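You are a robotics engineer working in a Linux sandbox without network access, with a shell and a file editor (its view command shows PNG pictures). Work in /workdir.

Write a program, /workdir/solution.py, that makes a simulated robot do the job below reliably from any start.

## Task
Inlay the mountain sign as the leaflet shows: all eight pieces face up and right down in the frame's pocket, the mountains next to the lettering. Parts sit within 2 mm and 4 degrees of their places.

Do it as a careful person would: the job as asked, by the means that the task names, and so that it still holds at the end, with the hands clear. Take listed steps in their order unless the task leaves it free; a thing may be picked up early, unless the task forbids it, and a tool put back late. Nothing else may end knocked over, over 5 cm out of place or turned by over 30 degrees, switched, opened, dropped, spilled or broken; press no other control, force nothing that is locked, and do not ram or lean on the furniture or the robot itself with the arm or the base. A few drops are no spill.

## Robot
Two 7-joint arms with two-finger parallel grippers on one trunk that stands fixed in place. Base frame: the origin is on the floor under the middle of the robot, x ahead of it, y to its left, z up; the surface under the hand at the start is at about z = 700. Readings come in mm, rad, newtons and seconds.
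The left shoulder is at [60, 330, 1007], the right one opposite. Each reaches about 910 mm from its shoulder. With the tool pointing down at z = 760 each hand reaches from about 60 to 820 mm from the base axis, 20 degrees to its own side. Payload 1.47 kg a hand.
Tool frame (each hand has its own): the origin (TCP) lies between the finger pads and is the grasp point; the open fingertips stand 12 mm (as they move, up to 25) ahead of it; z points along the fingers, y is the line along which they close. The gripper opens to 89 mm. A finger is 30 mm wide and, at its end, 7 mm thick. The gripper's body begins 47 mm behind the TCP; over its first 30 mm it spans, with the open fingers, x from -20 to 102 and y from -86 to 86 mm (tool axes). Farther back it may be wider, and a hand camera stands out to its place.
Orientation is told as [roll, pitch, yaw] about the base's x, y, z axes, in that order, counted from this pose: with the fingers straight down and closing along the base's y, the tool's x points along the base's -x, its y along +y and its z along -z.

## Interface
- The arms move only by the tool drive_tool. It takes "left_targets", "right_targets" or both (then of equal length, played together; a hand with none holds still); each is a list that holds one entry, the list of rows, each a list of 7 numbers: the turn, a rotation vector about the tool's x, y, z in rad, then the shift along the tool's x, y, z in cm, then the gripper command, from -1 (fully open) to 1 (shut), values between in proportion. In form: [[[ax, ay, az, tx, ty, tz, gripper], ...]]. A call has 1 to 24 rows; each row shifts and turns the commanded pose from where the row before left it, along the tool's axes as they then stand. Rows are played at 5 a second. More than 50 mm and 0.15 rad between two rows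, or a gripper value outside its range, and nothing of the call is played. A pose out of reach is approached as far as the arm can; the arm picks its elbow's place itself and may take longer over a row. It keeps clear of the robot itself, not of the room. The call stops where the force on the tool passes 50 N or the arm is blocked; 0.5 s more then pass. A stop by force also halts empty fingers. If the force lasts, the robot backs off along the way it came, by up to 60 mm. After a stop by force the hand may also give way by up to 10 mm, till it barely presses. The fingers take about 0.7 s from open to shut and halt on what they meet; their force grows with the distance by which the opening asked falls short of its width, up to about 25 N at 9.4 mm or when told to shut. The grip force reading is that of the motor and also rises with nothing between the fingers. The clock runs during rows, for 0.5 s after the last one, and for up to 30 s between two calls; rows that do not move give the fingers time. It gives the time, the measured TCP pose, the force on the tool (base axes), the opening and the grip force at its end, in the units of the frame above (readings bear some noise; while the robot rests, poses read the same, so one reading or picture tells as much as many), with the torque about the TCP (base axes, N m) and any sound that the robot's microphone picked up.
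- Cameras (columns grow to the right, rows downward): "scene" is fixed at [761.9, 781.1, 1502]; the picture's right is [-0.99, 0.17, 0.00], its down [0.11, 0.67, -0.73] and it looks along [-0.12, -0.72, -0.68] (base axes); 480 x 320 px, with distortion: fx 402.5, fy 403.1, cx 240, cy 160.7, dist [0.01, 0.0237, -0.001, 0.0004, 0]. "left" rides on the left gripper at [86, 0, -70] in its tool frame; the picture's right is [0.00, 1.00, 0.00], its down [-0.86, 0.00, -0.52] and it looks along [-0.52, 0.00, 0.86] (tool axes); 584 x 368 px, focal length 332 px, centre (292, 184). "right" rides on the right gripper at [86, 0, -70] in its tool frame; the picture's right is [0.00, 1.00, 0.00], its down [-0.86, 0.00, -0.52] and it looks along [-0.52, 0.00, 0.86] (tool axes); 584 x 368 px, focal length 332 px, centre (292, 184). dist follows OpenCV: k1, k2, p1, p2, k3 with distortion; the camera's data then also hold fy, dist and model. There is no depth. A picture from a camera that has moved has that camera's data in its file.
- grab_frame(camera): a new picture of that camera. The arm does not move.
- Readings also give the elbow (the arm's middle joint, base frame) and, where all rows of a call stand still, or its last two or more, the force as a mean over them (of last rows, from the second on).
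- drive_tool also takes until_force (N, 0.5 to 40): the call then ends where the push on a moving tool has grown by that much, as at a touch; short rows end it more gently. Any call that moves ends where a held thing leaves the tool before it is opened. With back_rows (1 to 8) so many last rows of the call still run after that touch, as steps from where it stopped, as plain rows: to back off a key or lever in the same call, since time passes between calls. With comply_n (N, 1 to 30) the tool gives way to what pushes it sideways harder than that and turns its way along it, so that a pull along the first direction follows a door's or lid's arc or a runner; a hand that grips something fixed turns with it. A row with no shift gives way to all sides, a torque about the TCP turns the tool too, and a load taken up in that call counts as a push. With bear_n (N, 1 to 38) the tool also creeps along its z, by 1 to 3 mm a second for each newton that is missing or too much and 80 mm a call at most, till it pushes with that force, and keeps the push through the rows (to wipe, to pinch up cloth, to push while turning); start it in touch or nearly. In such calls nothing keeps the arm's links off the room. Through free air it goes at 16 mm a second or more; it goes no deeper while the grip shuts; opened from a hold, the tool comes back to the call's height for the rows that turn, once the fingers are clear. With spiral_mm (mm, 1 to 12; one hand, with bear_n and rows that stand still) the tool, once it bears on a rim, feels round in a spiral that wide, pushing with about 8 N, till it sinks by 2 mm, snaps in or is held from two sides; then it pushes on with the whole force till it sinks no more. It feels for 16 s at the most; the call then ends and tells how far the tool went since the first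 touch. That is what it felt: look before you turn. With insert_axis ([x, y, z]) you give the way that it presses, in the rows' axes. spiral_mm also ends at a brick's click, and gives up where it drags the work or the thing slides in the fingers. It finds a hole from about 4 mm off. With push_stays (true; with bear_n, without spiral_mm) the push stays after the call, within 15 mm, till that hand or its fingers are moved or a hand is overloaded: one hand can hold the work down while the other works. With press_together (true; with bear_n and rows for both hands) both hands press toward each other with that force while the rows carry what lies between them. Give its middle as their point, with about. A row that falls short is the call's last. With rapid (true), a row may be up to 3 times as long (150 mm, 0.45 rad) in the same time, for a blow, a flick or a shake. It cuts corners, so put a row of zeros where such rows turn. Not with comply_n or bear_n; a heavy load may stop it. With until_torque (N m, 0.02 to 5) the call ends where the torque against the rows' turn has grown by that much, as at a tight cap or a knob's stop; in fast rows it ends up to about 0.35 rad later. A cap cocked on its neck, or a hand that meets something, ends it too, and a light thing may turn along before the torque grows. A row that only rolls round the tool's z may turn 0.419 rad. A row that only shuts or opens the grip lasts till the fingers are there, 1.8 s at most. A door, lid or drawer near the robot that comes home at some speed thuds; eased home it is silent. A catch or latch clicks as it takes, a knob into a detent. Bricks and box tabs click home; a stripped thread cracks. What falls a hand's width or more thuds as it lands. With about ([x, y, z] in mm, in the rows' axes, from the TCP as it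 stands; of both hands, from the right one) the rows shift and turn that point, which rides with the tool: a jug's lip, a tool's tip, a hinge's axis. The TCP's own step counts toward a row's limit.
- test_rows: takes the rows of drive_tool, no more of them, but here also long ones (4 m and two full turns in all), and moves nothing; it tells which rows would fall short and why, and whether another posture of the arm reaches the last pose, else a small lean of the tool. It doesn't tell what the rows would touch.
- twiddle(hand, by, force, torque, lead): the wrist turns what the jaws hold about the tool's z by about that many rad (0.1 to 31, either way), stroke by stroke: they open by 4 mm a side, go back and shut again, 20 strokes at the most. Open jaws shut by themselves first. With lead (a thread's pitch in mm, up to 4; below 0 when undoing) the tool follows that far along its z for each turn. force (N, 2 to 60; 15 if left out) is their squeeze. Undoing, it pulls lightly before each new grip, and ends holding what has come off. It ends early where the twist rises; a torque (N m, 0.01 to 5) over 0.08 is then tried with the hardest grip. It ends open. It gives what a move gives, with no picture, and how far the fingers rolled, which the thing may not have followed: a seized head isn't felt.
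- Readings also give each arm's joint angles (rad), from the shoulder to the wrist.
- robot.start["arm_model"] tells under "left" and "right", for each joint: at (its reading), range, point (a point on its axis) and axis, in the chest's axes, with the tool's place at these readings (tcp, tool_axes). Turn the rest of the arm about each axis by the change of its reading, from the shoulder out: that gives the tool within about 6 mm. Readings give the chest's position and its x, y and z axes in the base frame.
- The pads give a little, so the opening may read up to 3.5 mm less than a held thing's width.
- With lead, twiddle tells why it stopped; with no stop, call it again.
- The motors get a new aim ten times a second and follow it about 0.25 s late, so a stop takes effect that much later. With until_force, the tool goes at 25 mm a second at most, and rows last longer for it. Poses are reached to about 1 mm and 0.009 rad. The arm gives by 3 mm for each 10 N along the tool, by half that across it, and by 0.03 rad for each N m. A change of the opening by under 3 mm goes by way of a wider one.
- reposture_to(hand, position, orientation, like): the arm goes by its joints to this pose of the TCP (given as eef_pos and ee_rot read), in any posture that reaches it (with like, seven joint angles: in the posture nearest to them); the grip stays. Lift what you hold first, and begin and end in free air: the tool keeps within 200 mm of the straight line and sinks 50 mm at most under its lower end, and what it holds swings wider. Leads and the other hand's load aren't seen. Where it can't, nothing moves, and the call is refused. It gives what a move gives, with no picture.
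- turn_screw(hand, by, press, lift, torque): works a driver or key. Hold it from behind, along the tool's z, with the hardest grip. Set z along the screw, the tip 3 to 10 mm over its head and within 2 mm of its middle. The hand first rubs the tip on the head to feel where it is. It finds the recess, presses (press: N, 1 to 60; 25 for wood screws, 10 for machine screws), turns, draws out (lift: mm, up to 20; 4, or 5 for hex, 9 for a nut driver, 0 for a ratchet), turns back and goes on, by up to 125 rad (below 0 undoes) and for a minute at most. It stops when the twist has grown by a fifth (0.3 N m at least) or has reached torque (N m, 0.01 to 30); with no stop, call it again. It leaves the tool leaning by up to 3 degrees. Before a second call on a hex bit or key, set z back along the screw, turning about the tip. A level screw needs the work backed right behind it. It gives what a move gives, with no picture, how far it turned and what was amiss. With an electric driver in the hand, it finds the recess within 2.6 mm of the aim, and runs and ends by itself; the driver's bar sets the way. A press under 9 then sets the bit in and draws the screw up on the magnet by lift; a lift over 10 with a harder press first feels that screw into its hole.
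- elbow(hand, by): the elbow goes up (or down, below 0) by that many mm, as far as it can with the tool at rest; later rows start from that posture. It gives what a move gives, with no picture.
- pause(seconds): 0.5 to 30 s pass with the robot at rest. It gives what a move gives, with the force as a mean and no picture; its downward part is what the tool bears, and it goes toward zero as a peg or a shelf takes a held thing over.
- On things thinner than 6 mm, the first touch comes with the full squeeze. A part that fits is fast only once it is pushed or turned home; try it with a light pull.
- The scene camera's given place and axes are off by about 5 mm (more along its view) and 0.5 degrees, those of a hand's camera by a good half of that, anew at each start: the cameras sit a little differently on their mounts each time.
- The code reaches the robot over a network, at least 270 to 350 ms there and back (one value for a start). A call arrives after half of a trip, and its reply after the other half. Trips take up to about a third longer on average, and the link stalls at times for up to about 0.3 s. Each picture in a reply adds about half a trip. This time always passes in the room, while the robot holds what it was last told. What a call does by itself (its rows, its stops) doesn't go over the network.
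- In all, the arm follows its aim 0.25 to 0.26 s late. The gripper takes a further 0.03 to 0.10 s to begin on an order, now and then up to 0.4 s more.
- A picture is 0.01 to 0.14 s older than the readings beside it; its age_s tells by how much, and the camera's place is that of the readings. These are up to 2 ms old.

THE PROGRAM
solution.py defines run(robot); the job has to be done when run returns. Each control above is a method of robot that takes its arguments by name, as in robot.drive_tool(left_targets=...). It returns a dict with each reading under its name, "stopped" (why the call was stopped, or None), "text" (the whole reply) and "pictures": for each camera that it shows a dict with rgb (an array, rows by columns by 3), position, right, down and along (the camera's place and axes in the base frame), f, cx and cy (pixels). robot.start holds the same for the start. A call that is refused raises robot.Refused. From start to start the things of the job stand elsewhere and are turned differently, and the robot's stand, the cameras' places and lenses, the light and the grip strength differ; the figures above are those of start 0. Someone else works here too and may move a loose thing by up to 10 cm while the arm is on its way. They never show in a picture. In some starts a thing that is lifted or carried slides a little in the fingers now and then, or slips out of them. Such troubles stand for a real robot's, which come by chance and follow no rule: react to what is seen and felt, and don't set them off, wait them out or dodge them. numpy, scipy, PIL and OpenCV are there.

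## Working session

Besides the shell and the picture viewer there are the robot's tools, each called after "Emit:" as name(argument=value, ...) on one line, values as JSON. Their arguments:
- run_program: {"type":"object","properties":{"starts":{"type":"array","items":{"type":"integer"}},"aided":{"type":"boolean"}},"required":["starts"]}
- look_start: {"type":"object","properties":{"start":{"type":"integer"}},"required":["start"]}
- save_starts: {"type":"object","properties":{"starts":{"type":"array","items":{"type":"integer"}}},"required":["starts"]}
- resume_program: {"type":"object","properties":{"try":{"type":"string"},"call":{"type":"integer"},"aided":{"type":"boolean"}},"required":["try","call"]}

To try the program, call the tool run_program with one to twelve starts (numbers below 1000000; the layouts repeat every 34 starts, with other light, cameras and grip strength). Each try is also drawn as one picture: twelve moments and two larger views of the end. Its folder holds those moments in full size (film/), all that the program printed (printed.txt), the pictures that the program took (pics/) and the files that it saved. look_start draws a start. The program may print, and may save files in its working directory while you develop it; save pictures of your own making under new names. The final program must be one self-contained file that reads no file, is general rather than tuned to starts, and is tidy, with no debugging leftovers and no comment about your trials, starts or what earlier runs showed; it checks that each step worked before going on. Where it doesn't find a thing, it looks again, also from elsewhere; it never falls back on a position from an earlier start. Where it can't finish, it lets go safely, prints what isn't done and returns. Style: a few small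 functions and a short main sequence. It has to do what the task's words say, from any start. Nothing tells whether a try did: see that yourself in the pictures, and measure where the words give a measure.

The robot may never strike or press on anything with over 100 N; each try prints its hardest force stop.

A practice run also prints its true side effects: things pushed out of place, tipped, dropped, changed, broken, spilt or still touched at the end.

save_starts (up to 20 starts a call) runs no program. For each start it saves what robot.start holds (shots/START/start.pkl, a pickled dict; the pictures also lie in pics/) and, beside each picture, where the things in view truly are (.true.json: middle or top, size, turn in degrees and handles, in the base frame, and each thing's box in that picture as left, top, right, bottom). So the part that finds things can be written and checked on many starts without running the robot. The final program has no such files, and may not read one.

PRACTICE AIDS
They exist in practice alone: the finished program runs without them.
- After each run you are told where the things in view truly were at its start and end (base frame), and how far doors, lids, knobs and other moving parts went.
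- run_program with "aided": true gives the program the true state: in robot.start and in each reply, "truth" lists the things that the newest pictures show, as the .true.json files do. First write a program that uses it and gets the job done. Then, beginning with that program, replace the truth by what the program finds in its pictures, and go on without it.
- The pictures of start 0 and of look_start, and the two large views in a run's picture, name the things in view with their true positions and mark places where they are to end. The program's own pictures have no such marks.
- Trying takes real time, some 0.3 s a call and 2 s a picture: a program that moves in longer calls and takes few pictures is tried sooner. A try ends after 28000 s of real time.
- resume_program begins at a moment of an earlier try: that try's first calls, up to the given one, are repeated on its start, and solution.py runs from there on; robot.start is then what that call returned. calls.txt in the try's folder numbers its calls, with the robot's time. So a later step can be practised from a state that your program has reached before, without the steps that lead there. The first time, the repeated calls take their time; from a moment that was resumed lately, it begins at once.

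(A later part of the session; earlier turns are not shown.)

```bash
cd /workdir && wc -l src/*.py && cut -c1-220 runs/025_start0/printed.txt | head -250
```

```text
  161 src/a_model.py
  476 src/b_vision.py
  220 src/c_arm.py
  391 src/d_plan.py
  250 src/e_job.py
  301 src/f_work.py
 1799 total
[2 0s] frame [0.93 0.00 0.00 0.82 0.38 0.00] <591.7 -121.3 699.9 yaw -120.3 tilt 0.0,0.0>
[3 5s]   at left <309.8 346.1 1039.9 az 29.9 z -0.00,0.00> stretch 329 roll 2.68/2.31
[9 14s]   at right <591.5 -21.2 1030.5 az -0.1 z 0.68,0.00> stretch 454 roll -2.00/-1.83
[18 24s]   at right <391.9 -19.8 1031.0 az -59.7 z 0.33,-0.60> stretch 509 roll -0.95/-0.75
[27 34s]   at right <490.8 179.3 1031.1 az -89.7 z -0.00,0.30> stretch 592 roll -0.84/-0.45
[37 48s]   at right <491.5 -221.3 1029.2 az 120.4 z -0.34,0.59> stretch 506 roll 0.90/0.87
[46 59s]   at right <392.2 -421.9 1030.9 az 59.9 z 0.34,0.59> stretch 351 roll 1.18/1.28
[55 68s]   at right <490.9 -320.7 1031.3 az 59.9 z -0.14,-0.25> stretch 482 roll 2.28/2.28
[64 78s]   at right <592.6 -120.7 1031.3 az 59.7 z 0.04,0.09> stretch 547 roll 2.43/2.53
[71 84s] frame [0.77 0.00 0.00 0.00 0.00 0.00 0.83 0.00 0.00 0.00 0.00 0.00 0.91 0.00 0.00 0.53 0.00 0.00 0.00 0.00] <588.5 -117.3 698.9 yaw -120.7 tilt 0.0,-0.0>
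[73 110s]   at right <596.8 -119.6 860.7 az 164.8 z 0.19,-0.05> stretch 471 roll 0.80/1.04
[77 115s]   at right <588.2 -175.1 848.1 az 89.8 z 0.00,0.15> stretch 473 roll 1.69/1.78
[80 119s]   at right <586.2 -117.5 883.2 az 60.2 z -0.15,-0.26> stretch 568 roll 2.60/2.63
[81 119s] mount 0.94 <589.2 -118.6 699.9 yaw -120.7 tilt 0.0,0.0>
[83 126s] touched -0.52 [-0.10 0.70 0.60] stopped in row 13 (right hand): the force on the tool changed by as mu
[84 128s] calibrated right 0.94 <0.0 0.7 0.0 yaw -0.0 tilt 0.1,0.1> <589.2 -118.6 699.3 yaw -120.7 tilt 0.0,0.0>
[84 128s] found brown mountain piece 3 0.92 <421.5 -25.7 699.3 yaw -149.4 tilt 0.0,0.0>
[84 128s] found blue sky piece 2 0.91 <653.1 175.1 699.3 yaw -112.4 tilt -0.0,0.0>
[84 128s] found blue sky piece 3 0.88 <658.6 34.8 699.3 yaw -126.2 tilt -0.0,-0.0>
[84 128s] found blue sky piece 4 0.88 <493.0 11.7 699.3 yaw -143.1 tilt -0.0,-0.0>
[84 128s] found blue sky piece 1 0.85 <378.9 -93.9 699.3 yaw -104.7 tilt 0.0,-0.0>
[84 128s] found red mountain piece 2 0.83 <582.4 119.8 699.3 yaw -135.1 tilt -0.0,-0.0>
[84 128s] found red mountain piece 4 0.80 <779.3 -65.2 699.3 yaw -137.3 tilt 0.0,0.0>
[84 128s] found brown mountain piece 1 0.79 <492.1 -258.6 699.3 yaw 118.8 tilt 0.0,0.0>
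[84 128s] PLAN brown mountain piece 1 right 1.09 73.48 89.00 <17.2 9.0 30.2 az 180.0 z -0.00,0.00> <462.9 -222.6 699.3 yaw -92.1 tilt 0.0,0.0>
[87 162s]   at right <476.6 -248.7 789.1 az -61.1 z 0.00,0.00> stretch 349 roll -1.88/-1.49
[89 164s]   track brown mountain piece 1 [0.82] <-0.6 -1.9 0.0 yaw 0.7 tilt -0.0,0.0>
[91 169s]   track brown mountain piece 1 [0.78 0.78] <-0.7 -0.3 0.0 yaw -0.0 tilt -0.0,0.0>
[93 172s]   gentle 2.22 3.70
[94 174s] gripped 73.70 73.48 <0.0 -0.5 -0.4 yaw 0.1 tilt -0.0,-0.1> [0.50 -0.30 1.70]
[96 176s]   watch brown mountain piece 1 0.61 <0.3 0.0 0.0 yaw -0.0 tilt -0.0,0.0>
[96 176s]   slid? 0.89 1.69 <0.0 0.1 0.1 yaw -0.1 tilt -1.3,-0.1>
[98 189s]   at right <472.2 -239.5 762.5 az 88.3 z -0.01,-0.00> stretch 348 roll 1.82/1.87
[100 194s] laid <-0.3 0.8 -0.1 yaw -0.1 tilt -0.1,0.1>
[102 198s] PLAN brown mountain piece 1 right 0.00 39.70 57.70 <-2.6 -9.9 42.6 az -90.0 z 0.00,0.00> None
[104 204s]   at right <452.5 -219.9 802.6 az 177.9 z -0.00,-0.01> stretch 335 roll 0.32/0.34
[105 204s]   track brown mountain piece 1 [0.92] <1.8 0.9 0.0 yaw -0.9 tilt -0.0,-0.0>
[107 209s]   track brown mountain piece 1 [0.93] <0.2 -0.6 0.0 yaw 0.0 tilt -0.0,-0.0>
[109 212s]   gentle 2.10 3.70
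[110 213s] gripped 39.80 39.70 <-0.0 0.3 -0.1 yaw -0.0 tilt 0.1,-0.1> [0.20 0.90 0.50]
[112 215s]   watch brown mountain piece 1 0.93 <0.6 0.4 0.1 yaw -0.0 tilt 0.0,-0.7>
[113 219s]   at right <598.3 -55.7 787.9 az 149.3 z 0.01,-0.01> stretch 528 roll 1.03/1.07
[114 219s]   watch brown mountain piece 1 0.89 <0.1 0.1 0.0 yaw -0.0 tilt 0.0,-0.3>
[114 219s]   track frame [1.00] <0.2 -0.6 -0.0 yaw 0.0 tilt -0.0,0.0>
[117 224s]   watch brown mountain piece 1 0.69 <-0.3 -0.0 -0.0 yaw 0.0 tilt 0.0,-0.2>
[117 224s]   slid? 0.96 4.46 <-0.1 -0.8 -1.0 yaw -0.2 tilt 0.0,-3.0>
[117 224s]   track frame [1.00] <-0.0 0.0 0.0 yaw -0.1 tilt 0.0,-0.0>
[119 227s] aimed <1.2 0.9 2.0 yaw -0.1 tilt -0.1,0.2> 7.26 [0.20 -0.20 -0.10] False
[120 230s] entered <0.9 0.7 -6.7 yaw -0.1 tilt -0.1,0.2> -1.44 [0.20 -0.30 0.70] False
[121 231s] rested <0.3 -0.3 -7.0 yaw -0.1 tilt 0.0,0.2> -1.75 [0.00 -1.30 -0.60] False
[125 239s] touched -0.00 [-0.60 -0.30 -0.10] stopped in row 11 (right hand): the force on the tool changed by as mu
[126 241s] PLAN red mountain piece 2 right 0.00 39.70 57.70 <1.5 0.0 42.6 az 90.0 z 0.00,0.00> None
[129 248s]   at right <581.8 117.9 802.6 az -45.1 z -0.00,-0.00> stretch 614 roll -1.65/-1.42
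[131 250s]   track red mountain piece 2 [0.94] <-0.2 -0.2 0.0 yaw -0.8 tilt 0.0,0.0>
[133 255s]   track red mountain piece 2 [0.86] <0.0 0.6 0.0 yaw 0.3 tilt 0.0,0.0>
[136 259s]   gentle 1.80 5.00
[137 260s] gripped 39.50 39.70 <-0.5 0.0 -0.2 yaw -0.0 tilt -0.0,0.1> [-0.70 -1.30 -0.40]
[139 263s]   watch red mountain piece 2 0.77 <0.1 0.1 -0.0 yaw 0.0 tilt 0.0,0.4>
[140 267s]   at right <583.8 -102.4 786.7 az -31.1 z -0.01,0.01> stretch 497 roll -2.20/-2.07
[141 267s]   watch red mountain piece 2 0.91 <-0.0 -0.0 -0.0 yaw 0.0 tilt 0.0,0.2>
[141 267s]   track frame [0.93] <-0.5 0.7 0.1 yaw 0.1 tilt 0.0,0.0>
[144 271s]   watch red mountain piece 2 0.73 <-0.0 0.1 -0.0 yaw 0.0 tilt -0.0,-0.1>
[144 271s]   slid? 0.66 1.26 <-0.3 -0.6 0.7 yaw 0.1 tilt -0.1,-0.5>
[144 271s]   track frame [0.99] <-0.2 0.1 0.1 yaw 0.0 tilt 0.0,0.0>
[146 275s] aimed <-0.5 1.4 2.3 yaw 0.1 tilt 0.2,0.2> 4.71 [-0.50 -0.50 -1.00] False
[147 278s] entered <-0.4 1.7 -2.2 yaw 0.1 tilt 0.1,0.3> 0.24 [-0.90 -0.60 1.50] False
[148 280s] rested <-0.3 1.1 -2.2 yaw -0.0 tilt 0.0,0.1> 0.18 [-0.90 -1.20 3.20] True
[152 288s] touched -0.22 [-0.20 1.20 -0.10] stopped in row 12 (right hand): the force on the tool changed by as mu
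[153 290s] PLAN brown mountain piece 3 right 0.00 39.70 57.70 <-1.2 0.0 42.6 az -90.0 z 0.00,0.00> None
[156 298s]   at right <422.0 -25.8 802.8 az 120.6 z 0.00,0.01> stretch 398 roll 1.73/1.63
[157 298s]   track brown mountain piece 3 [0.93] <-0.0 -0.8 0.0 yaw 0.0 tilt 0.0,-0.0>
[159 303s]   track brown mountain piece 3 [0.80] <0.0 -0.3 0.0 yaw -0.3 tilt -0.0,0.0>
[161 306s]   gentle 2.10 5.10
[162 308s] gripped 39.80 39.70 <-0.7 -0.9 -0.2 yaw 0.1 tilt 0.1,-0.4> [0.20 -0.10 0.20]
[164 310s]   watch brown mountain piece 3 0.75 <-0.3 0.1 -0.0 yaw -0.0 tilt 0.0,-0.2>
[165 313s]   at right <564.1 -133.1 788.2 az 149.1 z -0.00,-0.00> stretch 467 roll 0.92/0.80
[166 313s]   watch brown mountain piece 3 0.86 <-0.4 -0.3 0.0 yaw -0.0 tilt -0.0,0.0>
[166 313s]   track frame [1.00] <0.2 -0.5 0.0 yaw -0.1 tilt 0.0,0.0>
[170 319s]   watch brown mountain piece 3 0.86 <0.0 -0.1 -0.0 yaw -0.0 tilt 0.0,0.1>
[170 319s]   track frame [1.00] <0.2 -0.2 -0.0 yaw 0.0 tilt 0.0,0.0>
[171 322s] aimed <-0.9 1.7 1.8 yaw -0.1 tilt -0.1,-0.0> 4.13 [-0.90 -0.60 -0.60] False
[172 324s] entered <-1.0 2.1 -2.1 yaw -0.0 tilt 0.1,0.0> 0.12 [-2.80 -1.50 3.70] False
[173 326s] rested <-0.6 0.4 -2.1 yaw -0.1 tilt 0.1,0.1> 0.09 [1.90 0.00 2.80] False
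[177 334s] touched -0.33 [-0.80 -0.50 -0.20] stopped in row 12 (right hand): the force on the tool changed by as mu
[179 341s]   at right <308.7 -345.9 1039.2 az 129.7 z -0.00,0.00> stretch 328 roll 0.81/1.07
[182 348s]   at left <589.5 -128.0 862.3 az 89.7 z 0.00,-0.20> stretch 600 roll 0.99/0.94
[185 352s]   at left <539.7 -147.6 849.2 az 30.4 z 0.13,0.08> stretch 599 roll 1.71/1.64
[188 356s]   at left <598.1 -88.4 882.2 az 74.9 z -0.12,-0.46> stretch 579 roll 1.59/1.46
[189 356s] mount 1.00 <589.6 -118.6 699.6 yaw -120.5 tilt 0.0,0.0>
[189 356s] calibrated left 1.00 <-0.3 0.0 -0.7 yaw 0.1 tilt -0.2,-0.0> <589.6 -118.6 699.6 yaw -120.5 tilt 0.0,0.0>
[189 356s] PLAN red mountain piece 4 left 3.12 48.70 66.70 <3.3 -10.8 36.1 az -42.0 z -0.53,0.47> <558.9 101.4 699.6 yaw -120.7 tilt 0.0,0.0>
[191 361s]   at left <727.0 -59.8 777.7 az -179.3 z 0.71,0.01> stretch 582 roll -1.45/-0.65
[193 363s]   track red mountain piece 4 [1.00] <-0.2 -0.3 -0.0 yaw 0.4 tilt 0.0,-0.0>
[195 368s]   track red mountain piece 4 [1.00] <0.2 -0.7 0.0 yaw -0.2 tilt 0.0,-0.0>
[196 370s]   gentle 2.00 2.70
[197 372s] gripped 48.70 48.70 <-0.1 0.5 -0.5 yaw -0.1 tilt 0.0,0.1> [0.10 -0.50 0.70]
[198 374s]   at left <736.5 -59.1 770.8 az -178.9 z 0.71,0.01> stretch 590 roll -1.42/-1.51
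[199 374s]   watch red mountain piece 4 0.88 <-0.3 -0.1 0.0 yaw 0.0 tilt 0.0,0.0>
[200 378s]   at left <516.2 93.1 768.5 az -163.0 z 0.67,0.21> stretch 383 roll -2.33/-2.45
[202 384s] laid <0.4 1.1 3.9 yaw 0.2 tilt 0.2,0.4>
[204 388s]   at left <508.0 90.7 781.7 az -162.4 z 0.67,0.21> stretch 376 roll -2.30/-2.41
[204 388s] PLAN red mountain piece 4 left 0.09 39.70 57.70 <2.5 -9.2 42.6 az -90.0 z 0.00,0.00> None
[206 392s]   at left <549.3 103.8 803.8 az 149.3 z 0.00,0.00> stretch 464 roll 0.10/0.01
[207 392s]   track red mountain piece 4 [0.85] <3.5 -2.1 0.0 yaw 1.1 tilt 0.0,-0.0>
[209 397s]   track red mountain piece 4 [0.81] <0.1 0.2 0.0 yaw 0.1 tilt -0.0,-0.0>
[211 400s]   gentle 1.50 5.20
[212 402s] gripped 39.20 39.70 <0.9 0.0 0.3 yaw 0.1 tilt 0.3,-0.1> [0.40 -0.10 2.90]
[214 404s]   watch red mountain piece 4 0.65 <-0.6 0.1 0.0 yaw 0.0 tilt -0.0,-0.4>
[214 404s]   slid? 0.86 1.50 <-0.8 -0.5 -0.5 yaw 0.4 tilt -0.2,-1.6>
[215 408s]   at left <534.0 -164.0 787.8 az 149.4 z -0.00,-0.01> stretch 608 roll -0.27/-0.36
[216 408s]   watch red mountain piece 4 0.67 <0.1 -0.0 -0.0 yaw 0.0 tilt -0.0,-0.3>
[216 408s]   slid? 0.88 2.71 <-0.6 -0.2 -0.2 yaw 0.4 tilt -0.2,-1.5>
[216 408s]   track frame [0.98] <-0.8 -0.8 -0.0 yaw -0.0 tilt -0.0,-0.0>
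[219 413s]   watch red mountain piece 4 0.69 <-0.2 0.0 0.0 yaw 0.0 tilt -0.0,-0.3>
[219 413s]   slid? 0.86 1.37 <-0.4 -0.8 -0.7 yaw 0.4 tilt -0.2,-1.3>
[219 413s]   track frame [0.95] <-0.0 -0.2 0.0 yaw 0.1 tilt -0.0,0.0>
[221 417s] aimed <-0.7 1.7 2.0 yaw -0.1 tilt -0.0,-0.1> 3.41 [0.10 0.00 -0.80] False
[222 419s] entered <-0.5 1.6 -1.2 yaw -0.1 tilt -0.0,-0.1> 0.21 [-0.90 0.60 1.50] False
[223 421s] rested <-1.3 -0.3 -1.4 yaw -0.2 tilt -0.0,-0.1> 0.01 [0.10 -1.40 2.50] False
[227 429s] touched -0.13 [0.50 -0.30 1.00] stopped in row 12 (left hand): the force on the tool changed by as muc
[229 436s]   at left <310.8 346.2 1041.7 az -159.9 z -0.00,0.00> stretch 332 roll -0.29/-0.42
[229 436s] PLAN blue sky piece 1 right 0.60 39.70 57.70 <2.7 17.1 37.6 az 90.0 z -0.00,-0.07> None
[232 444s]   at right <399.2 -101.7 797.0 az -14.7 z -0.07,0.02> stretch 347 roll -2.38/-2.55
[233 444s]   track blue sky piece 1 [0.97] <-1.2 0.4 0.0 yaw -0.1 tilt -0.0,0.0>
[235 449s]   track blue sky piece 1 [0.72 0.72] <-0.0 0.1 0.0 yaw -0.1 tilt -0.0,0.0>
[237 452s]   gentle 1.70 5.10
[238 454s] gripped 39.40 39.70 <-0.5 -0.3 -0.6 yaw -0.1 tilt -0.0,0.0> [0.00 0.40 0.50]
  STOP stopped in row 8 (right hand): the held thing left the tool; the commanded pose is now the measured one
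Looking again: the blue sky piece 1 slipped out of the fingers.
[242 462s]   at right <479.8 -115.0 954.7 az 0.0 z -0.00,-0.00> stretch 442 roll -2.67/-2.69
[243 462s] frame [0.93 0.40 0.00] <589.6 -118.8 699.6 yaw -120.7 tilt 0.0,-0.0>
[245 468s]   at right <387.7 -70.8 897.8 az -104.8 z 0.05,0.19> stretch 328 roll -0.82/-0.70
[248 473s]   at right <311.4 -50.4 879.9 az -30.2 z 0.13,-0.08> stretch 318 roll -1.57/-1.45
[252 476s]     rank 2.92 0.90 <387.7 -89.5 699.6 yaw -106.2 tilt 0.0,0.0>
[252 476s]     rank 2.92 0.90 <387.7 -89.5 699.6 yaw -106.2 tilt 0.0,0.0>
[252 476s]     rank 2.92 0.90 <387.7 -89.5 699.6 yaw -106.2 tilt 0.0,0.0>
[252 476s]     rank 2.92 0.90 <387.7 -89.5 699.6 yaw -106.2 tilt 0.0,0.0>
[252 476s] located blue sky piece 1 2.92 0.90 <387.7 -89.5 699.6 yaw -106.2 tilt 0.0,0.0> <140.6 -223.2 -13.0 yaw 14.5 tilt 0.0,0.0>
[252 476s] found blue sky piece 4 0.87 <492.7 12.0 699.6 yaw -143.6 tilt -0.0,0.0>
[252 476s] found blue sky piece 3 0.85 <657.6 34.9 699.6 yaw -126.2 tilt 0.0,0.0>
[252 476s] PLAN blue sky piece 1 right 0.00 39.70 57.70 <2.7 15.4 36.6 az 90.0 z 0.00,0.00> None
[255 491s]   track blue sky piece 1 [0.97] <-0.2 0.3 0.0 yaw -0.1 tilt -0.0,0.0>
[257 496s]   track blue sky piece 1 [0.72 0.72] <-0.5 0.3 0.0 yaw 0.0 tilt 0.0,0.0>
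[261 501s]   gentle 2.20 4.50
[262 502s] gripped 39.90 39.70 <0.7 -0.1 0.5 yaw -0.2 tilt 0.1,-0.1> [1.10 -0.40 0.60]
[264 505s]   watch blue sky piece 1 0.78 <-0.4 -0.8 0.0 yaw -0.0 tilt 0.0,0.3>
[265 509s]   at right <668.6 -90.2 782.6 az -30.2 z 0.01,0.01> stretch 577 roll -2.24/-2.54
[267 510s]   watch blue sky piece 1 0.93 <-0.1 -0.1 0.0 yaw 0.0 tilt -0.0,0.6>
[267 510s]   track frame [0.96] <-0.8 -0.1 0.0 yaw -0.0 tilt 0.0,0.0>
[271 516s]   watch blue sky piece 1 0.87 <0.1 0.0 -0.0 yaw -0.0 tilt -0.0,0.0>
[271 516s]   track frame [1.00] <0.4 0.0 0.0 yaw 0.1 tilt 0.0,0.0>
[274 521s] aimed <1.2 -0.4 1.5 yaw -0.2 tilt -0.0,-0.1> 6.49 [0.70 -0.60 0.30] False
[275 524s] entered <0.9 -0.9 -6.1 yaw -0.3 tilt -0.1,0.0> -1.08 [0.90 -0.20 -0.50] False
[276 525s] rested <0.9 -1.1 -6.1 yaw -0.2 tilt -0.0,0.0> -1.08 [2.20 0.20 -1.10] False
[280 533s] touched 0.07 [0.00 0.50 0.90] stopped in row 13 (right hand): the force on the tool changed by as mu
[282 542s]   at right <308.5 -345.8 1038.5 az -50.1 z 0.00,0.01> stretch 327 roll -2.34/-2.00
[283 543s] PLAN blue sky piece 2 left 0.31 39.70 57.70 <-2.1 0.3 30.6 az -90.0 z 0.00,-0.00> <402.9 -66.6 699.6 yaw -120.6 tilt 0.0,0.0>
[285 548s]   at left <653.8 177.6 789.1 az 157.7 z -0.00,-0.00> stretch 538 roll 0.14/0.17
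[286 548s]   track blue sky piece 2 [0.84] <-0.6 -0.6 0.0 yaw 0.9 tilt 0.0,-0.0>
[288 552s]   track blue sky piece 2 [0.72 0.72] <-0.0 -0.2 0.0 yaw 0.1 tilt -0.0,-0.0>
[290 556s]   gentle 1.90 4.60
[291 557s] gripped 39.60 39.70 <-0.4 0.3 -0.5 yaw -0.1 tilt 0.1,0.4> [-0.30 -0.20 -0.40]
[293 559s]   watch blue sky piece 2 0.91 <-0.2 -0.2 0.0 yaw 0.0 tilt -0.0,-0.4>
  STOP stopped in row 8 (left hand): the held thing left the tool; the commanded pose is now the measured one
[294 562s]   at left <535.5 60.7 764.6 az 154.0 z 0.00,-0.00> stretch 469 roll -0.06/-0.06
Looking again: the blue sky piece 2 slipped out of the fingers.
[297 570s]   at left <616.4 -12.5 954.8 az -105.2 z 0.00,0.00> stretch 608 roll -1.86/-1.77
[298 570s] frame [0.89 0.00 0.00] <588.6 -119.2 699.6 yaw -120.5 tilt 0.0,0.0>
[300 575s]   at left <556.0 65.7 898.5 az -164.9 z 0.18,0.05> stretch 471 roll -0.91/-0.87
[303 579s]   at left <533.9 141.1 880.2 az -90.3 z 0.01,-0.15> stretch 436 roll -1.78/-1.71
[307 582s]     rank 2.82 0.72 <621.1 144.9 699.6 yaw -112.6 tilt 0.0,0.0>
[307 582s]     rank 2.82 0.72 <621.1 144.9 699.6 yaw -112.6 tilt 0.0,0.0>
[307 582s]     rank 2.82 0.72 <621.1 144.9 699.6 yaw -112.6 tilt 0.0,0.0>
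[307 582s]     rank 2.82 0.72 <621.1 144.9 699.6 yaw -112.6 tilt 0.0,0.0>
[307 582s] located blue sky piece 2 2.82 0.72 <621.1 144.9 699.6 yaw -112.6 tilt 0.0,0.0> <-226.1 -144.7 -13.0 yaw 7.9 tilt -0.0,0.0>
[307 582s] found blue sky piece 3 0.93 <658.6 34.1 699.6 yaw -125.7 tilt 0.0,0.0>
[307 582s] found blue sky piece 4 0.87 <492.8 11.6 699.6 yaw -142.8 tilt 0.0,0.0>
[307 582s] PLAN blue sky piece 2 left 1.10 39.70 57.70 <-2.1 9.4 38.5 az -90.0 z -0.00,0.14> None
[309 601s]   at left <622.8 146.9 796.7 az 157.5 z 0.13,-0.04> stretch 484 roll 0.08/0.05
[310 601s]   track blue sky piece 2 [1.00] <-0.6 0.6 0.0 yaw 0.2 tilt 0.0,-0.0>
[312 606s]   track blue sky piece 2 [0.80] <0.1 -0.3 0.0 yaw 0.2 tilt 0.0,-0.0>
[313 608s]   gentle 2.00 4.70
[314 609s] gripped 39.70 39.70 <0.6 -0.1 -0.4 yaw 0.3 tilt 0.2,-0.0> [0.00 0.00 -0.10]
[316 612s]   watch blue sky piece 2 0.78 <-0.6 0.0 0.0 yaw -0.0 tilt 0.0,-0.5>
  STOP stopped in row 12 (left hand): the held thing left the tool; the commanded pose is now the measured one
[317 615s]   at left <640.0 -65.6 786.3 az 151.4 z 0.13,-0.07> stretch 591 roll -0.11/-0.15
Looking again: the blue sky piece 2 slipped out of the fingers.
[320 623s]   at left <616.5 -13.5 955.5 az -105.1 z -0.00,0.00> stretch 611 roll -1.86/-1.78
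[321 623s] frame [0.84 0.00] <588.7 -119.2 699.6 yaw -120.5 tilt 0.0,0.0>
[323 628s]   at left <652.5 -55.3 897.9 az -164.7 z 0.20,0.05> stretch 611 roll -0.95/-0.91
[326 632s]   at left <651.3 17.7 879.9 az -105.0 z -0.04,-0.14> stretch 598 roll -1.69/-1.63
[329 635s]   at left <603.5 -18.3 920.9 az -60.1 z -0.05,0.08> stretch 614 roll -2.69/-2.57
[330 635s]     rank 2.74 0.81 <622.1 -1.1 724.4 az -119.9 z -0.35,-0.61>
[330 635s]     rank 2.74 0.81 <622.1 -1.1 724.4 az -119.9 z -0.35,-0.61>
[330 635s]     rank 2.73 0.80 <622.1 -1.1 724.4 az -119.8 z -0.36,-0.61>
[330 635s]     rank 2.73 0.80 <622.1 -1.1 724.4 az -119.8 z -0.36,-0.61>
[330 635s] located blue sky piece 2 2.74 0.81 <622.1 -1.1 724.4 az -119.9 z -0.35,-0.61> <-100.8 -69.9 11.8 az 0.6 z 0.71,0.00>
[330 635s] found blue sky piece 4 0.91 <491.9 11.2 699.6 yaw -142.8 tilt 0.0,-0.0>
[330 635s] found blue sky piece 3 0.91 <658.1 34.5 699.6 yaw -125.7 tilt 0.0,0.0>
[330 635s] PLAN blue sky piece 2 left 8.10 58.56 76.56 <4.5 -6.2 -4.3 yaw -180.0 tilt 40.4,-0.0> <558.9 101.4 724.9 az 119.7 z -0.35,0.62>
[333 662s]   at left <619.8 6.9 784.9 az 60.0 z -0.00,0.01> stretch 572 roll 1.57/1.37
[336 669s]   gentle 2.04 3.10
[337 670s] gripped 58.60 58.56 <0.3 0.4 -0.4 yaw -0.0 tilt -0.2,-0.1> [-0.60 0.50 0.60]
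[339 673s]   watch blue sky piece 2 0.56 <-0.9 -0.1 -0.4 yaw 0.0 tilt 0.1,0.1>
[339 673s]   slid? 0.85 7.28 <1.1 -0.1 -0.9 yaw 0.2 tilt 3.1,-0.2>
[341 682s]   at left <566.0 101.5 757.6 az -61.0 z 0.04,-0.04> stretch 467 roll -2.47/-2.19
[344 689s] laid <0.6 -0.2 -0.0 yaw 0.2 tilt 0.1,0.1>
[346 693s]   at left <565.5 102.7 784.4 az -60.8 z 0.03,-0.04> stretch 468 roll -2.47/-2.33
[348 696s]   at left <558.7 -13.9 955.8 az -74.7 z -0.00,0.00> stretch 565 roll -2.44/-2.38
[349 696s] frame [0.80 0.00 0.00] <589.2 -119.6 699.6 yaw -120.5 tilt 0.0,0.0>
[351 702s]   at left <581.1 107.9 897.5 az -165.0 z 0.19,0.05> stretch 470 roll -0.82/-0.80
[354 706s]   at left <558.3 183.8 880.2 az -89.9 z -0.00,-0.15> stretch 451 roll -1.69/-1.64
[358 710s]     rank 2.88 0.90 <552.4 113.5 717.1 az 122.5 z -0.00,-0.04>
[358 710s]     rank 2.71 0.73 <552.2 113.6 717.2 az 122.3 z -0.00,-0.03>
[358 710s]     rank 2.71 0.73 <552.2 113.6 717.1 az 122.3 z -0.00,-0.03>
[358 710s]     rank 2.71 0.73 <552.2 113.6 717.1 az 122.3 z -0.00,-0.03>
[358 710s] located blue sky piece 2 2.88 0.90 <552.4 113.5 717.1 az 122.5 z -0.00,-0.04> <-164.2 -188.7 4.5 az -117.0 z 0.04,0.02>
[358 710s] found blue sky piece 4 0.91 <492.7 11.2 699.6 yaw -142.7 tilt 0.0,-0.0>
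[358 710s] found blue sky piece 3 0.87 <659.0 34.6 699.6 yaw -125.7 tilt -0.0,0.0>
[358 710s] PLAN blue sky piece 2 left 7.52 39.70 57.70 <-2.1 -5.1 -13.8 yaw 90.0 tilt -35.7,0.0> <402.9 -66.6 718.6 az 2.0 z -0.04,0.02>
[361 739s]   at left <586.9 141.0 777.1 az 31.0 z -0.52,-0.37> stretch 599 roll 2.58/2.31
[367 749s]   gentle 2.20 5.20
[368 750s] gripped 39.90 39.70 <-0.4 -0.4 0.4 yaw 0.3 tilt -0.3,0.0> [0.10 -0.90 0.70]
[369 753s]   at left <578.9 134.3 774.2 az 30.7 z -0.53,-0.37> stretch 593 roll 2.58/2.45
[370 753s]   watch blue sky piece 2 1.00 <1.0 0.4 0.0 yaw 0.0 tilt -0.0,-0.0>
[372 763s]   at left <408.6 -100.0 764.3 az -90.7 z -0.06,0.64> stretch 630 roll -2.65/-2.44
[375 769s] laid <-0.6 -0.9 -4.0 yaw -0.1 tilt 0.0,-0.3>
[377 773s]   at left <409.8 -111.6 781.2 az -90.1 z -0.05,0.65> stretch 640 roll -2.64/-2.48
[379 777s]   at left <559.9 -14.5 954.8 az -75.3 z 0.00,0.00> stretch 565 roll -2.43/-2.25
[380 777s] frame [0.85 0.00 0.00] <589.3 -119.5 699.6 yaw -120.5 tilt 0.0,-0.0>
[382 783s]   at left <425.1 -66.0 898.7 az -179.6 z 0.20,0.00> stretch 450 roll -1.02/-0.96
[385 787s]   at left <423.2 12.8 879.4 az -105.1 z -0.04,-0.15> stretch 408 roll -1.84/-1.79
[389 791s]     rank 2.75 0.80 <403.8 -68.1 716.3 az 0.8 z -0.02,-0.01>
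[389 791s]     rank 2.75 0.80 <403.8 -68.0 716.4 az 0.9 z -0.02,-0.01>
[389 791s]     rank 2.74 0.79 <403.7 -68.1 716.3 az 0.9 z -0.01,-0.01>
[389 791s]     rank 2.74 0.79 <403.8 -68.0 716.4 az 0.9 z -0.02,-0.01>
[389 791s] located blue sky piece 2 2.75 0.80 <403.8 -68.1 716.3 az 0.8 z -0.02,-0.01> <67.6 -224.7 3.8 az 121.3 z 0.02,-0.01>
[389 791s] found blue sky piece 4 0.83 <492.5 12.0 699.6 yaw -143.2 tilt -0.0,0.0>
[389 791s] found blue sky piece 3 0.72 <658.2 35.7 699.6 yaw -125.6 tilt -0.0,0.0>
[389 791s] PLAN blue sky piece 2 left 7.59 39.70 57.70 <-2.1 -5.9 -13.7 yaw 90.0 tilt -37.2,0.0> <402.9 -66.6 718.3 az -91.0 z -0.01,0.02>
[391 812s]   at left <408.6 -112.6 775.6 az -90.2 z -0.03,0.64> stretch 635 roll -2.65/-2.52
[395 819s]   gentle 2.50 4.10
[396 821s] gripped 40.20 39.70 <0.5 -0.4 -0.3 yaw -0.1 tilt -0.2,-0.1> [-0.30 -0.30 1.00]
[397 823s]   at left <406.6 -101.5 773.0 az -90.2 z -0.03,0.64> stretch 625 roll -2.66/-2.51
[398 823s]   watch blue sky piece 2 0.95 <0.8 0.7 0.0 yaw -0.0 tilt -0.0,-0.0>
[399 828s]   at left <369.6 -68.8 765.2 az 177.8 z 0.64,0.01> stretch 389 roll -2.21/-2.18
[401 835s] laid <-0.8 0.6 1.9 yaw 0.1 tilt 0.0,-0.3>
[405 843s]   at left <587.5 -9.7 953.9 az -89.9 z 0.00,0.00> stretch 584 roll -2.15/-2.00
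[406 843s] frame [0.86 0.00 0.00] <588.9 -119.2 699.6 yaw -120.5 tilt 0.0,0.0>
[408 849s]   at left <425.2 -65.3 899.7 az 179.9 z 0.19,-0.01> stretch 449 roll -1.00/-0.96
```

```bash
cd /workdir && cat src/a_model.py src/c_arm.py
```

```text
"""Inlay the mountain sign: four mountains, then four sky pieces, left to right.

Lengths are in mm, angles in rad, poses are 4 x 4 matrices. A thing's own axes are those
of the finished sign: x along the lettering, y toward the sky, z up from its underside.
"""
import copy
import itertools

import cv2
import numpy as np
from scipy.ndimage import gaussian_filter1d, map_coordinates
from scipy.spatial import cKDTree
from scipy.spatial.transform import Rotation

TABLE = 700.0
RIM, FLOOR = 21.0, 13.0             # heights of the frame's face and of its pocket's floor
POCKET = (-80.3, -43.3, 80.3, 62.3)
RIDGE = (32, 74, 46, 66, 30)        # the skyline over the pocket's lower edge, strip by strip
STRIP, PICTURE, KERF, BEVEL = 40.0, 105.0, 0.15, 0.8


class Trouble(Exception):
    """A step did not work out."""


# ---------------------------------------------------------------- poses and shapes

def shift(x=0.0, y=0.0, z=0.0):
    pose = np.eye(4)
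    pose[:3, 3] = x, y, z
    return pose


def turn(x=0.0, y=0.0, z=0.0):
    pose = np.eye(4)
    pose[:3, :3] = cv2.Rodrigues(np.array([x, y, z], float))[0]
    return pose


def twist(six):
    return shift(*six[:3]) @ turn(*six[3:])


def inverse(pose):
    return np.linalg.inv(pose)


def apply(pose, points):
    return points @ pose[:3, :3].T + pose[:3, 3]


def apply_each(poses, points):
    return points @ poses[:, :3, :3].transpose(0, 2, 1) + poses[:, None, :3, 3]


def rotvec(pose):
    return Rotation.from_matrix(pose[:3, :3]).as_rotvec()


def unit(v):
    return v / (np.linalg.norm(v, axis=-1, keepdims=True) + 1e-12)


def heading(pose):
    return np.arctan2(pose[1, 0], pose[0, 0])


def slant(pose):
    """Angle between a thing's z axis and the vertical."""
    return np.arccos(np.clip(pose[2, 2], -1, 1))


def apart(a, b):
    """Distance and angle between two poses."""
    between = inverse(a) @ b
    return np.linalg.norm(between[:3, 3]), np.linalg.norm(rotvec(between))


def rectangle(x0, y0, x1, y1):
    return np.array([(x0, y0), (x1, y0), (x1, y1), (x0, y1)], float)


def at_height(outline, z):
    return np.c_[outline, np.full(len(outline), z)]


def sides(outline):
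    """Start, end and outward normal of each side of a counter-clockwise outline."""
    ends = np.roll(outline, -1, axis=0)
    return list(zip(outline, ends, unit((ends - outline)[:, ::-1] * [1, -1])))


def inset(outline, by):
    normals = np.array([n for _, _, n in sides(outline)])
    before = np.roll(normals, 1, axis=0)
    return outline - by * (normals + before) / (1 + (normals * before).sum(1))[:, None]


class Thing:
    """An upright prism of one colour, with the pose at which it was last seen."""

    def __init__(self, name, colour, outline, height, rounding):
        self.name, self.colour, self.outline, self.height = name, colour, outline, height
        self.rounding = rounding
        self.corners = np.r_[at_height(outline, 0), at_height(outline, height)]
        self.pose = None
        self.edges = []                     # start, end and the normals of the two faces
        core, up = sides(inset(outline, rounding)), np.array([0, 0, 1.0])
        for (a, b, n), (_, _, before) in zip(core, core[-1:] + core[:-1]):
            low, high = at_height([a, b], rounding), at_height([a, b], height - rounding)
            n, before = np.r_[n, 0], np.r_[before, 0]
            self.edges += [(*high, up, n), (*low, -up, n), (low[0], high[0], before, n)]
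        self.lips = []                      # the sharp edges round a pocket
        self.peak = None                    # the corner under a snow cap
        xs, ys = (np.arange(lo + 2, hi, 4.0) for lo, hi in zip(outline.min(0), outline.max(0)))
        grid = np.array([p for p in itertools.product(xs, ys)
                         if all((p - a) @ n < 0 for a, _, n in sides(outline))])
        rim = np.concatenate([np.linspace(a, b, int(np.linalg.norm(b - a) / 3))
                              for a, b, _ in sides(outline)])
        self.face = at_height(grid, height)
        self.skin = np.concatenate([self.face] + [at_height(rim, z)
                                                  for z in np.arange(height, 0, -7)])

    def snowy(self, points):
        if self.peak is None:
            return np.zeros(len(points), bool)
        return (np.linalg.norm(points - self.peak, axis=1) < 20) & (points[:, 2] > self.height - 1)


class Frame(Thing):
    def __init__(self):
        super().__init__("frame", "maple", rectangle(-98, -80, 98, 80), RIM, rounding=2.0)
        up = np.array([0, 0, 1.0])
        self.lips = [(*at_height([a, b], RIM), up, -np.r_[n, 0])
                     for a, b, n in sides(rectangle(*POCKET))]
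        sunken = ((self.skin[:, :2] > POCKET[:2]) & (self.skin[:, :2] < POCKET[2:])).all(axis=1)
        self.skin[sunken, 2] = FLOOR


class Piece(Thing):
    def __init__(self, strip, sky):
        left, right = RIDGE[strip:strip + 2]
        if sky:
            shape = [(0, left), (STRIP, right), (STRIP, PICTURE), (0, PICTURE)]
        else:
            shape = [(0, 0), (STRIP, 0), (STRIP, right), (0, left)]
        shape = inset(np.array(shape, float), KERF) + [strip * STRIP - 80, -43]
        moments = cv2.moments(shape.astype(np.float32))
        middle = np.array([moments["m10"], moments["m01"]]) / moments["m00"]
        colour = "blue" if sky else ("brown", "red")[strip % 2]
        name = f"{colour} {'sky' if sky else 'mountain'} piece {strip + 1}"
        super().__init__(name, colour, shape - middle, 18.0 if sky else 24.0, BEVEL)
        self.strip, self.sky = strip, sky
        self.slot = shift(*middle, FLOOR)   # its place in the frame
        if not sky:
            self.peak = np.r_[max(self.outline, key=lambda p: p[1]), self.height]
        self.shell = np.r_[self.skin, self.face * [1, 1, 0]][::2]
        self.grasp = None                   # the tool's pose in its axes while it is held
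        self.pressed = self.inlaid = False


# ---------------------------------------------------------------- the arms

UPPER_ARM, FOREARM, FOREARM_KINK, WRIST_OFFSET, TOOL_LENGTH = 297.7, 351.2, 0.222, 76.0, 246.6
EASY_STRETCH, FULL_STRETCH, ROLL_LIMIT = 630.0, 642.0, 2.75
OPEN, SHUT = 89.0, 0.0
YAW_STEP = np.radians(0.5)          # the arm takes its aim in such steps, and in whole mm
TOUCH = 4.0                         # newtons
HIGH = 1030.0                       # the hands pass over everything at this height


def tool(azimuth, lean=0.0):
    """Fingers down, the camera looking along the azimuth, the tips swung that way by lean."""
    return turn(z=azimuth) @ turn(y=-lean) @ np.diag([-1.0, 1, -1, 1])


def fingertip(gap):
    """How far the fingertips stand ahead of the TCP: they move on arcs."""
    return np.sqrt(55 ** 2 - (gap / 2 - 9) ** 2) - 29.3


def hand_boxes(gap):
    """Boxes round the hand and its finger at y > 0, as lower and upper corners in tool axes."""
    tip, inner = fingertip(gap), gap / 2
    return np.array([[(-15, inner, tip - 17), (15, inner + 7.5, tip)],
                     [(-16, inner, tip - 45), (16, inner + 14, tip - 17)],
                     [(-20, 0, tip - 110), (20, inner + 38, tip - 45)],
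                     [(20, -20, -115), (103, 20, -47)],
                     [(-42, -55, -150), (42, 55, -77)],
                     [(-48, -48, -290), (48, 48, -150)]])


def box_distance(boxes, points):
    """Distances to the nearest box. The last two, the gripper's body and the wrist, are round."""
    radii = np.r_[np.zeros(len(boxes) - 2), 25, 48][:, None]
    beyond = np.maximum(boxes[:, None, 0] - points, points - boxes[:, None, 1])
    flat = beyond[..., :2] + radii[..., None]
    across = np.linalg.norm(np.maximum(flat, 0), axis=2) + np.minimum(flat.max(2), 0) - radii
    outside = np.hypot(np.maximum(across, 0), np.maximum(beyond[..., 2], 0))
    return (outside + np.minimum(np.maximum(across, beyond[..., 2]), 0)).min(0)


def glide(start, end, laps=0, step=40.0):
    """Poses on a straight line, eased in and out, with so many extra turns about the tool."""
    axis = np.cross(start[:3, 2], end[:3, 2])
    swing = unit(axis) * np.arctan2(np.linalg.norm(axis), start[:3, 2] @ end[:3, 2])
    spin = heading(inverse(turn(*swing) @ start) @ end) + 2 * np.pi * laps
    way = end[:3, 3] - start[:3, 3]
    rows = max(np.linalg.norm(way) / step, np.hypot(spin, np.linalg.norm(swing)) / 0.14)
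    shares = np.ones(max(1, int(np.ceil(rows))))
    shares = np.r_[0.5, shares, 0.5] if rows > 1 else shares
    poses = []
    for share in np.cumsum(shares) / shares.sum():
        pose = turn(*swing * share) @ start @ turn(z=spin * share)
        pose[:3, 3] = start[:3, 3] + way * share
        poses.append(pose)
    return poses


class Arm:
    def __init__(self, robot, side):
        self.robot, self.side = robot, side
        self.reading = robot.start
        self.gap = OPEN                     # the opening last asked for
        self.shoulder = (np.array(robot.start["chest position"])
                         + robot.start["arm_model"][side]["point"][0])
        picture = robot.start["pictures"][side]
        self.white = table_white(picture["rgb"])
        self.given_mount = inverse(self.pose) @ camera_pose(picture)
        self.mount = self.given_mount       # refined by calibrate()
        self.calibrated = False
        self.load = None                    # the piece in the fingers

    def read(self, name):
        return self.reading[f"{self.side}_{name}"]

    @property
    def pose(self):
        pose = shift(*self.read("eef_pos"))
        pose[:3, :3] = Rotation.from_euler("xyz", self.read("ee_rot")).as_matrix()
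        return pose @ tool(0)

    @property
    def roll(self):
        """The last joint's angle about the tool's z."""
        return self.read("joint angles")[6] * (1 if self.side == "right" else -1)

    @property
    def slump(self):
        """How far the arm's posture is from the one that is planned with, told by the last joint."""
        return abs(self.roll - self.posture(self.pose)[1])

    @property
    def twisted(self):
        """Whether the shoulder or the wrist is turning over."""
        angles = self.read("joint angles")
        return abs(angles[2]) > 1.2 or angles[5] < 0.15 or self.slump > 0.6

    @property
    def holding(self):
        return self.gap == SHUT and self.read("finger_gap") > 10

    @property
    def lowest(self):
        """The height of the fingertips' lowest corner."""
        tip = fingertip(self.read("finger_gap"))
        return apply(self.pose, np.array([(-15, 0, tip), (15, 0, tip)]))[:, 2].min()

    def posture(self, pose):
        """Stretch from shoulder to wrist, last joint's angle, wrist and forearm, elbow up."""
        x, _, z, tcp = pose[:3].T
        flange = tcp - TOOL_LENGTH * z
        forearm = unit(flange - self.shoulder)
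        for _ in range(3):
            outward = unit(forearm - (forearm @ z) * z)
            wrist = flange - WRIST_OFFSET * outward
            stretch = np.linalg.norm(wrist - self.shoulder)
            line = (wrist - self.shoulder) / stretch
            cosine = (stretch ** 2 + FOREARM ** 2 - UPPER_ARM ** 2) / (2 * stretch * FOREARM)
            bend = np.arccos(min(cosine, 1)) + FOREARM_KINK
            forearm = line * np.cos(bend) - unit([0, 0, 1] - line * line[2]) * np.sin(bend)
        return stretch, np.arctan2(-outward @ pose[:3, 1], outward @ x), wrist, forearm

    def reaches(self, pose, limit=EASY_STRETCH):
        stretch, roll, _, forearm = self.posture(pose)
        parts = apply(pose, np.array([(0, 0, 0), (100, 0, -80), (0, 0, -TOOL_LENGTH)]))
        return (260 < stretch < limit and abs(roll) < ROLL_LIMIT and forearm @ pose[:3, 2] < 0.93
                and parts[:, 0].min() > self.shoulder[0] + 140)

    def line(self, start, roll, end, step=40.0):
        """A glide that turns the way the last joint allows, and that joint's angle at its end."""
        rolls = np.unwrap([roll] + [self.posture(p)[1] for p in [start] + glide(start, end)])
        final = self.posture(end)[1]
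        return glide(start, end, round((final - rolls[-1]) / (2 * np.pi)), step), final

    def rows(self, poses):
        grip = 1 - 2 * self.gap / OPEN
        steps = [inverse(a) @ b for a, b in zip([self.pose] + poses, poses)]
        return [[*map(float, rotvec(s)), *map(float, s[:3, 3] / 10), float(grip)] for s in steps]

    def can_follow(self, legs):
        """Ask the robot whether it gets through these paths, one after the other."""
        each = 24 // len(legs)
        poses = [leg[k] for leg in legs
                 for k in np.unique(np.linspace(-1, len(leg) - 1, each + 1)[1:].clip(0).astype(int))]
        reply = self.robot.test_rows(**{f"{self.side}_targets": [self.rows(poses)]})
        return "short" not in reply["text"]

    def drive(self, poses, rest=0, **options):
        """Go through the poses. Returns why the robot stopped early, or None."""
        rows = self.rows(poses + poses[-1:] * rest)
        for first in range(0, len(rows), 24):
            targets = {f"{self.side}_targets": [rows[first:first + 24]]}
            self.reading = self.robot.drive_tool(**targets, **options)
            if self.load and ("left the tool" in (self.reading["stopped"] or "") or not self.holding):
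                self.load.pose = self.pose @ inverse(self.load.grasp)
                self.load.pose[2, 3] = TABLE
                name, self.load = self.load.name, None
                raise Trouble(f"the {name} slipped out of the fingers")
            if self.reading["stopped"]:
                break
        return self.reading["stopped"]

    def follow(self, poses, **options):
        """Go through free air."""
        start = self.pose
        stopped = self.drive(poses, rest=2, **options)
        if stopped and options:
            passed = np.argmin([np.dot(apart(self.pose, pose), (1, 200)) for pose in poses])
            self.drive(glide(self.pose, ([start, start] + poses)[passed]))
        if stopped or apart(self.pose, poses[-1])[0] > 10 or apart(self.pose, poses[-1])[1] > 0.08:
            raise Trouble(stopped or f"the {self.side} arm fell short")

    def raise_elbow(self):
        if self.slump > 0.2:
            self.reading = self.robot.elbow(hand=self.side, by=200)

    def unwind(self, pose):
        """Go by the joints to a pose with the fingers down just ahead of the shoulder."""
        roll = self.posture(pose)[1] * (1 if self.side == "right" else -1)
        self.reading = self.robot.reposture_to(
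            hand=self.side, position=pose[:3, 3].tolist(), like=[0, -0.8, 0, 2.5, 0, 1.5, float(roll)],
            orientation=[0, 0, float(heading(pose @ tool(0)))])

    def move(self, pose, step=15.0):
        self.follow(glide(self.pose, pose, step=step))

    def feel(self, pose, force, step=4.0):
        """Go slowly toward a pose and stop at a touch. Returns whether something stopped it."""
        return bool(self.drive(glide(self.pose, pose, step=step), until_force=force))

    def settle(self, pose):
        """Bring what is under the fingertips as near as the arm's whole steps allow."""
        below = np.array([0, 0, 35.0])
        for _ in range(3):
            now = self.pose
            yaw = YAW_STEP * np.round(0.85 * heading(pose @ inverse(now)) / YAW_STEP)
            now[:3, :3] = turn(z=yaw)[:3, :3] @ now[:3, :3]
            step = np.round((apply(pose, below) - apply(now, below)) * [0.85, 0.85, 0.75])
            if not (yaw or step.any()):
                break
            self.drive([shift(*step) @ now])

    def grip(self, gap):
        self.gap, self.load = gap, None
        self.drive([self.pose], rest=1)

    def close_on(self, width):
        """Grip something so wide, hard only once the fingers feel it. Returns whether they hold it."""
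        for gap in (width - 2, width - 6):
            self.grip(gap)
            log("  gentle", self.read("finger_gap") - gap, self.read("grip_force"))
            if self.read("finger_gap") > gap + 1:
                self.grip(SHUT)
                return -5 < self.read("finger_gap") - width < 3
        return False

    def look(self):
        return View(self, self.robot.grab_frame(camera=self.side)["pictures"][self.side])
```

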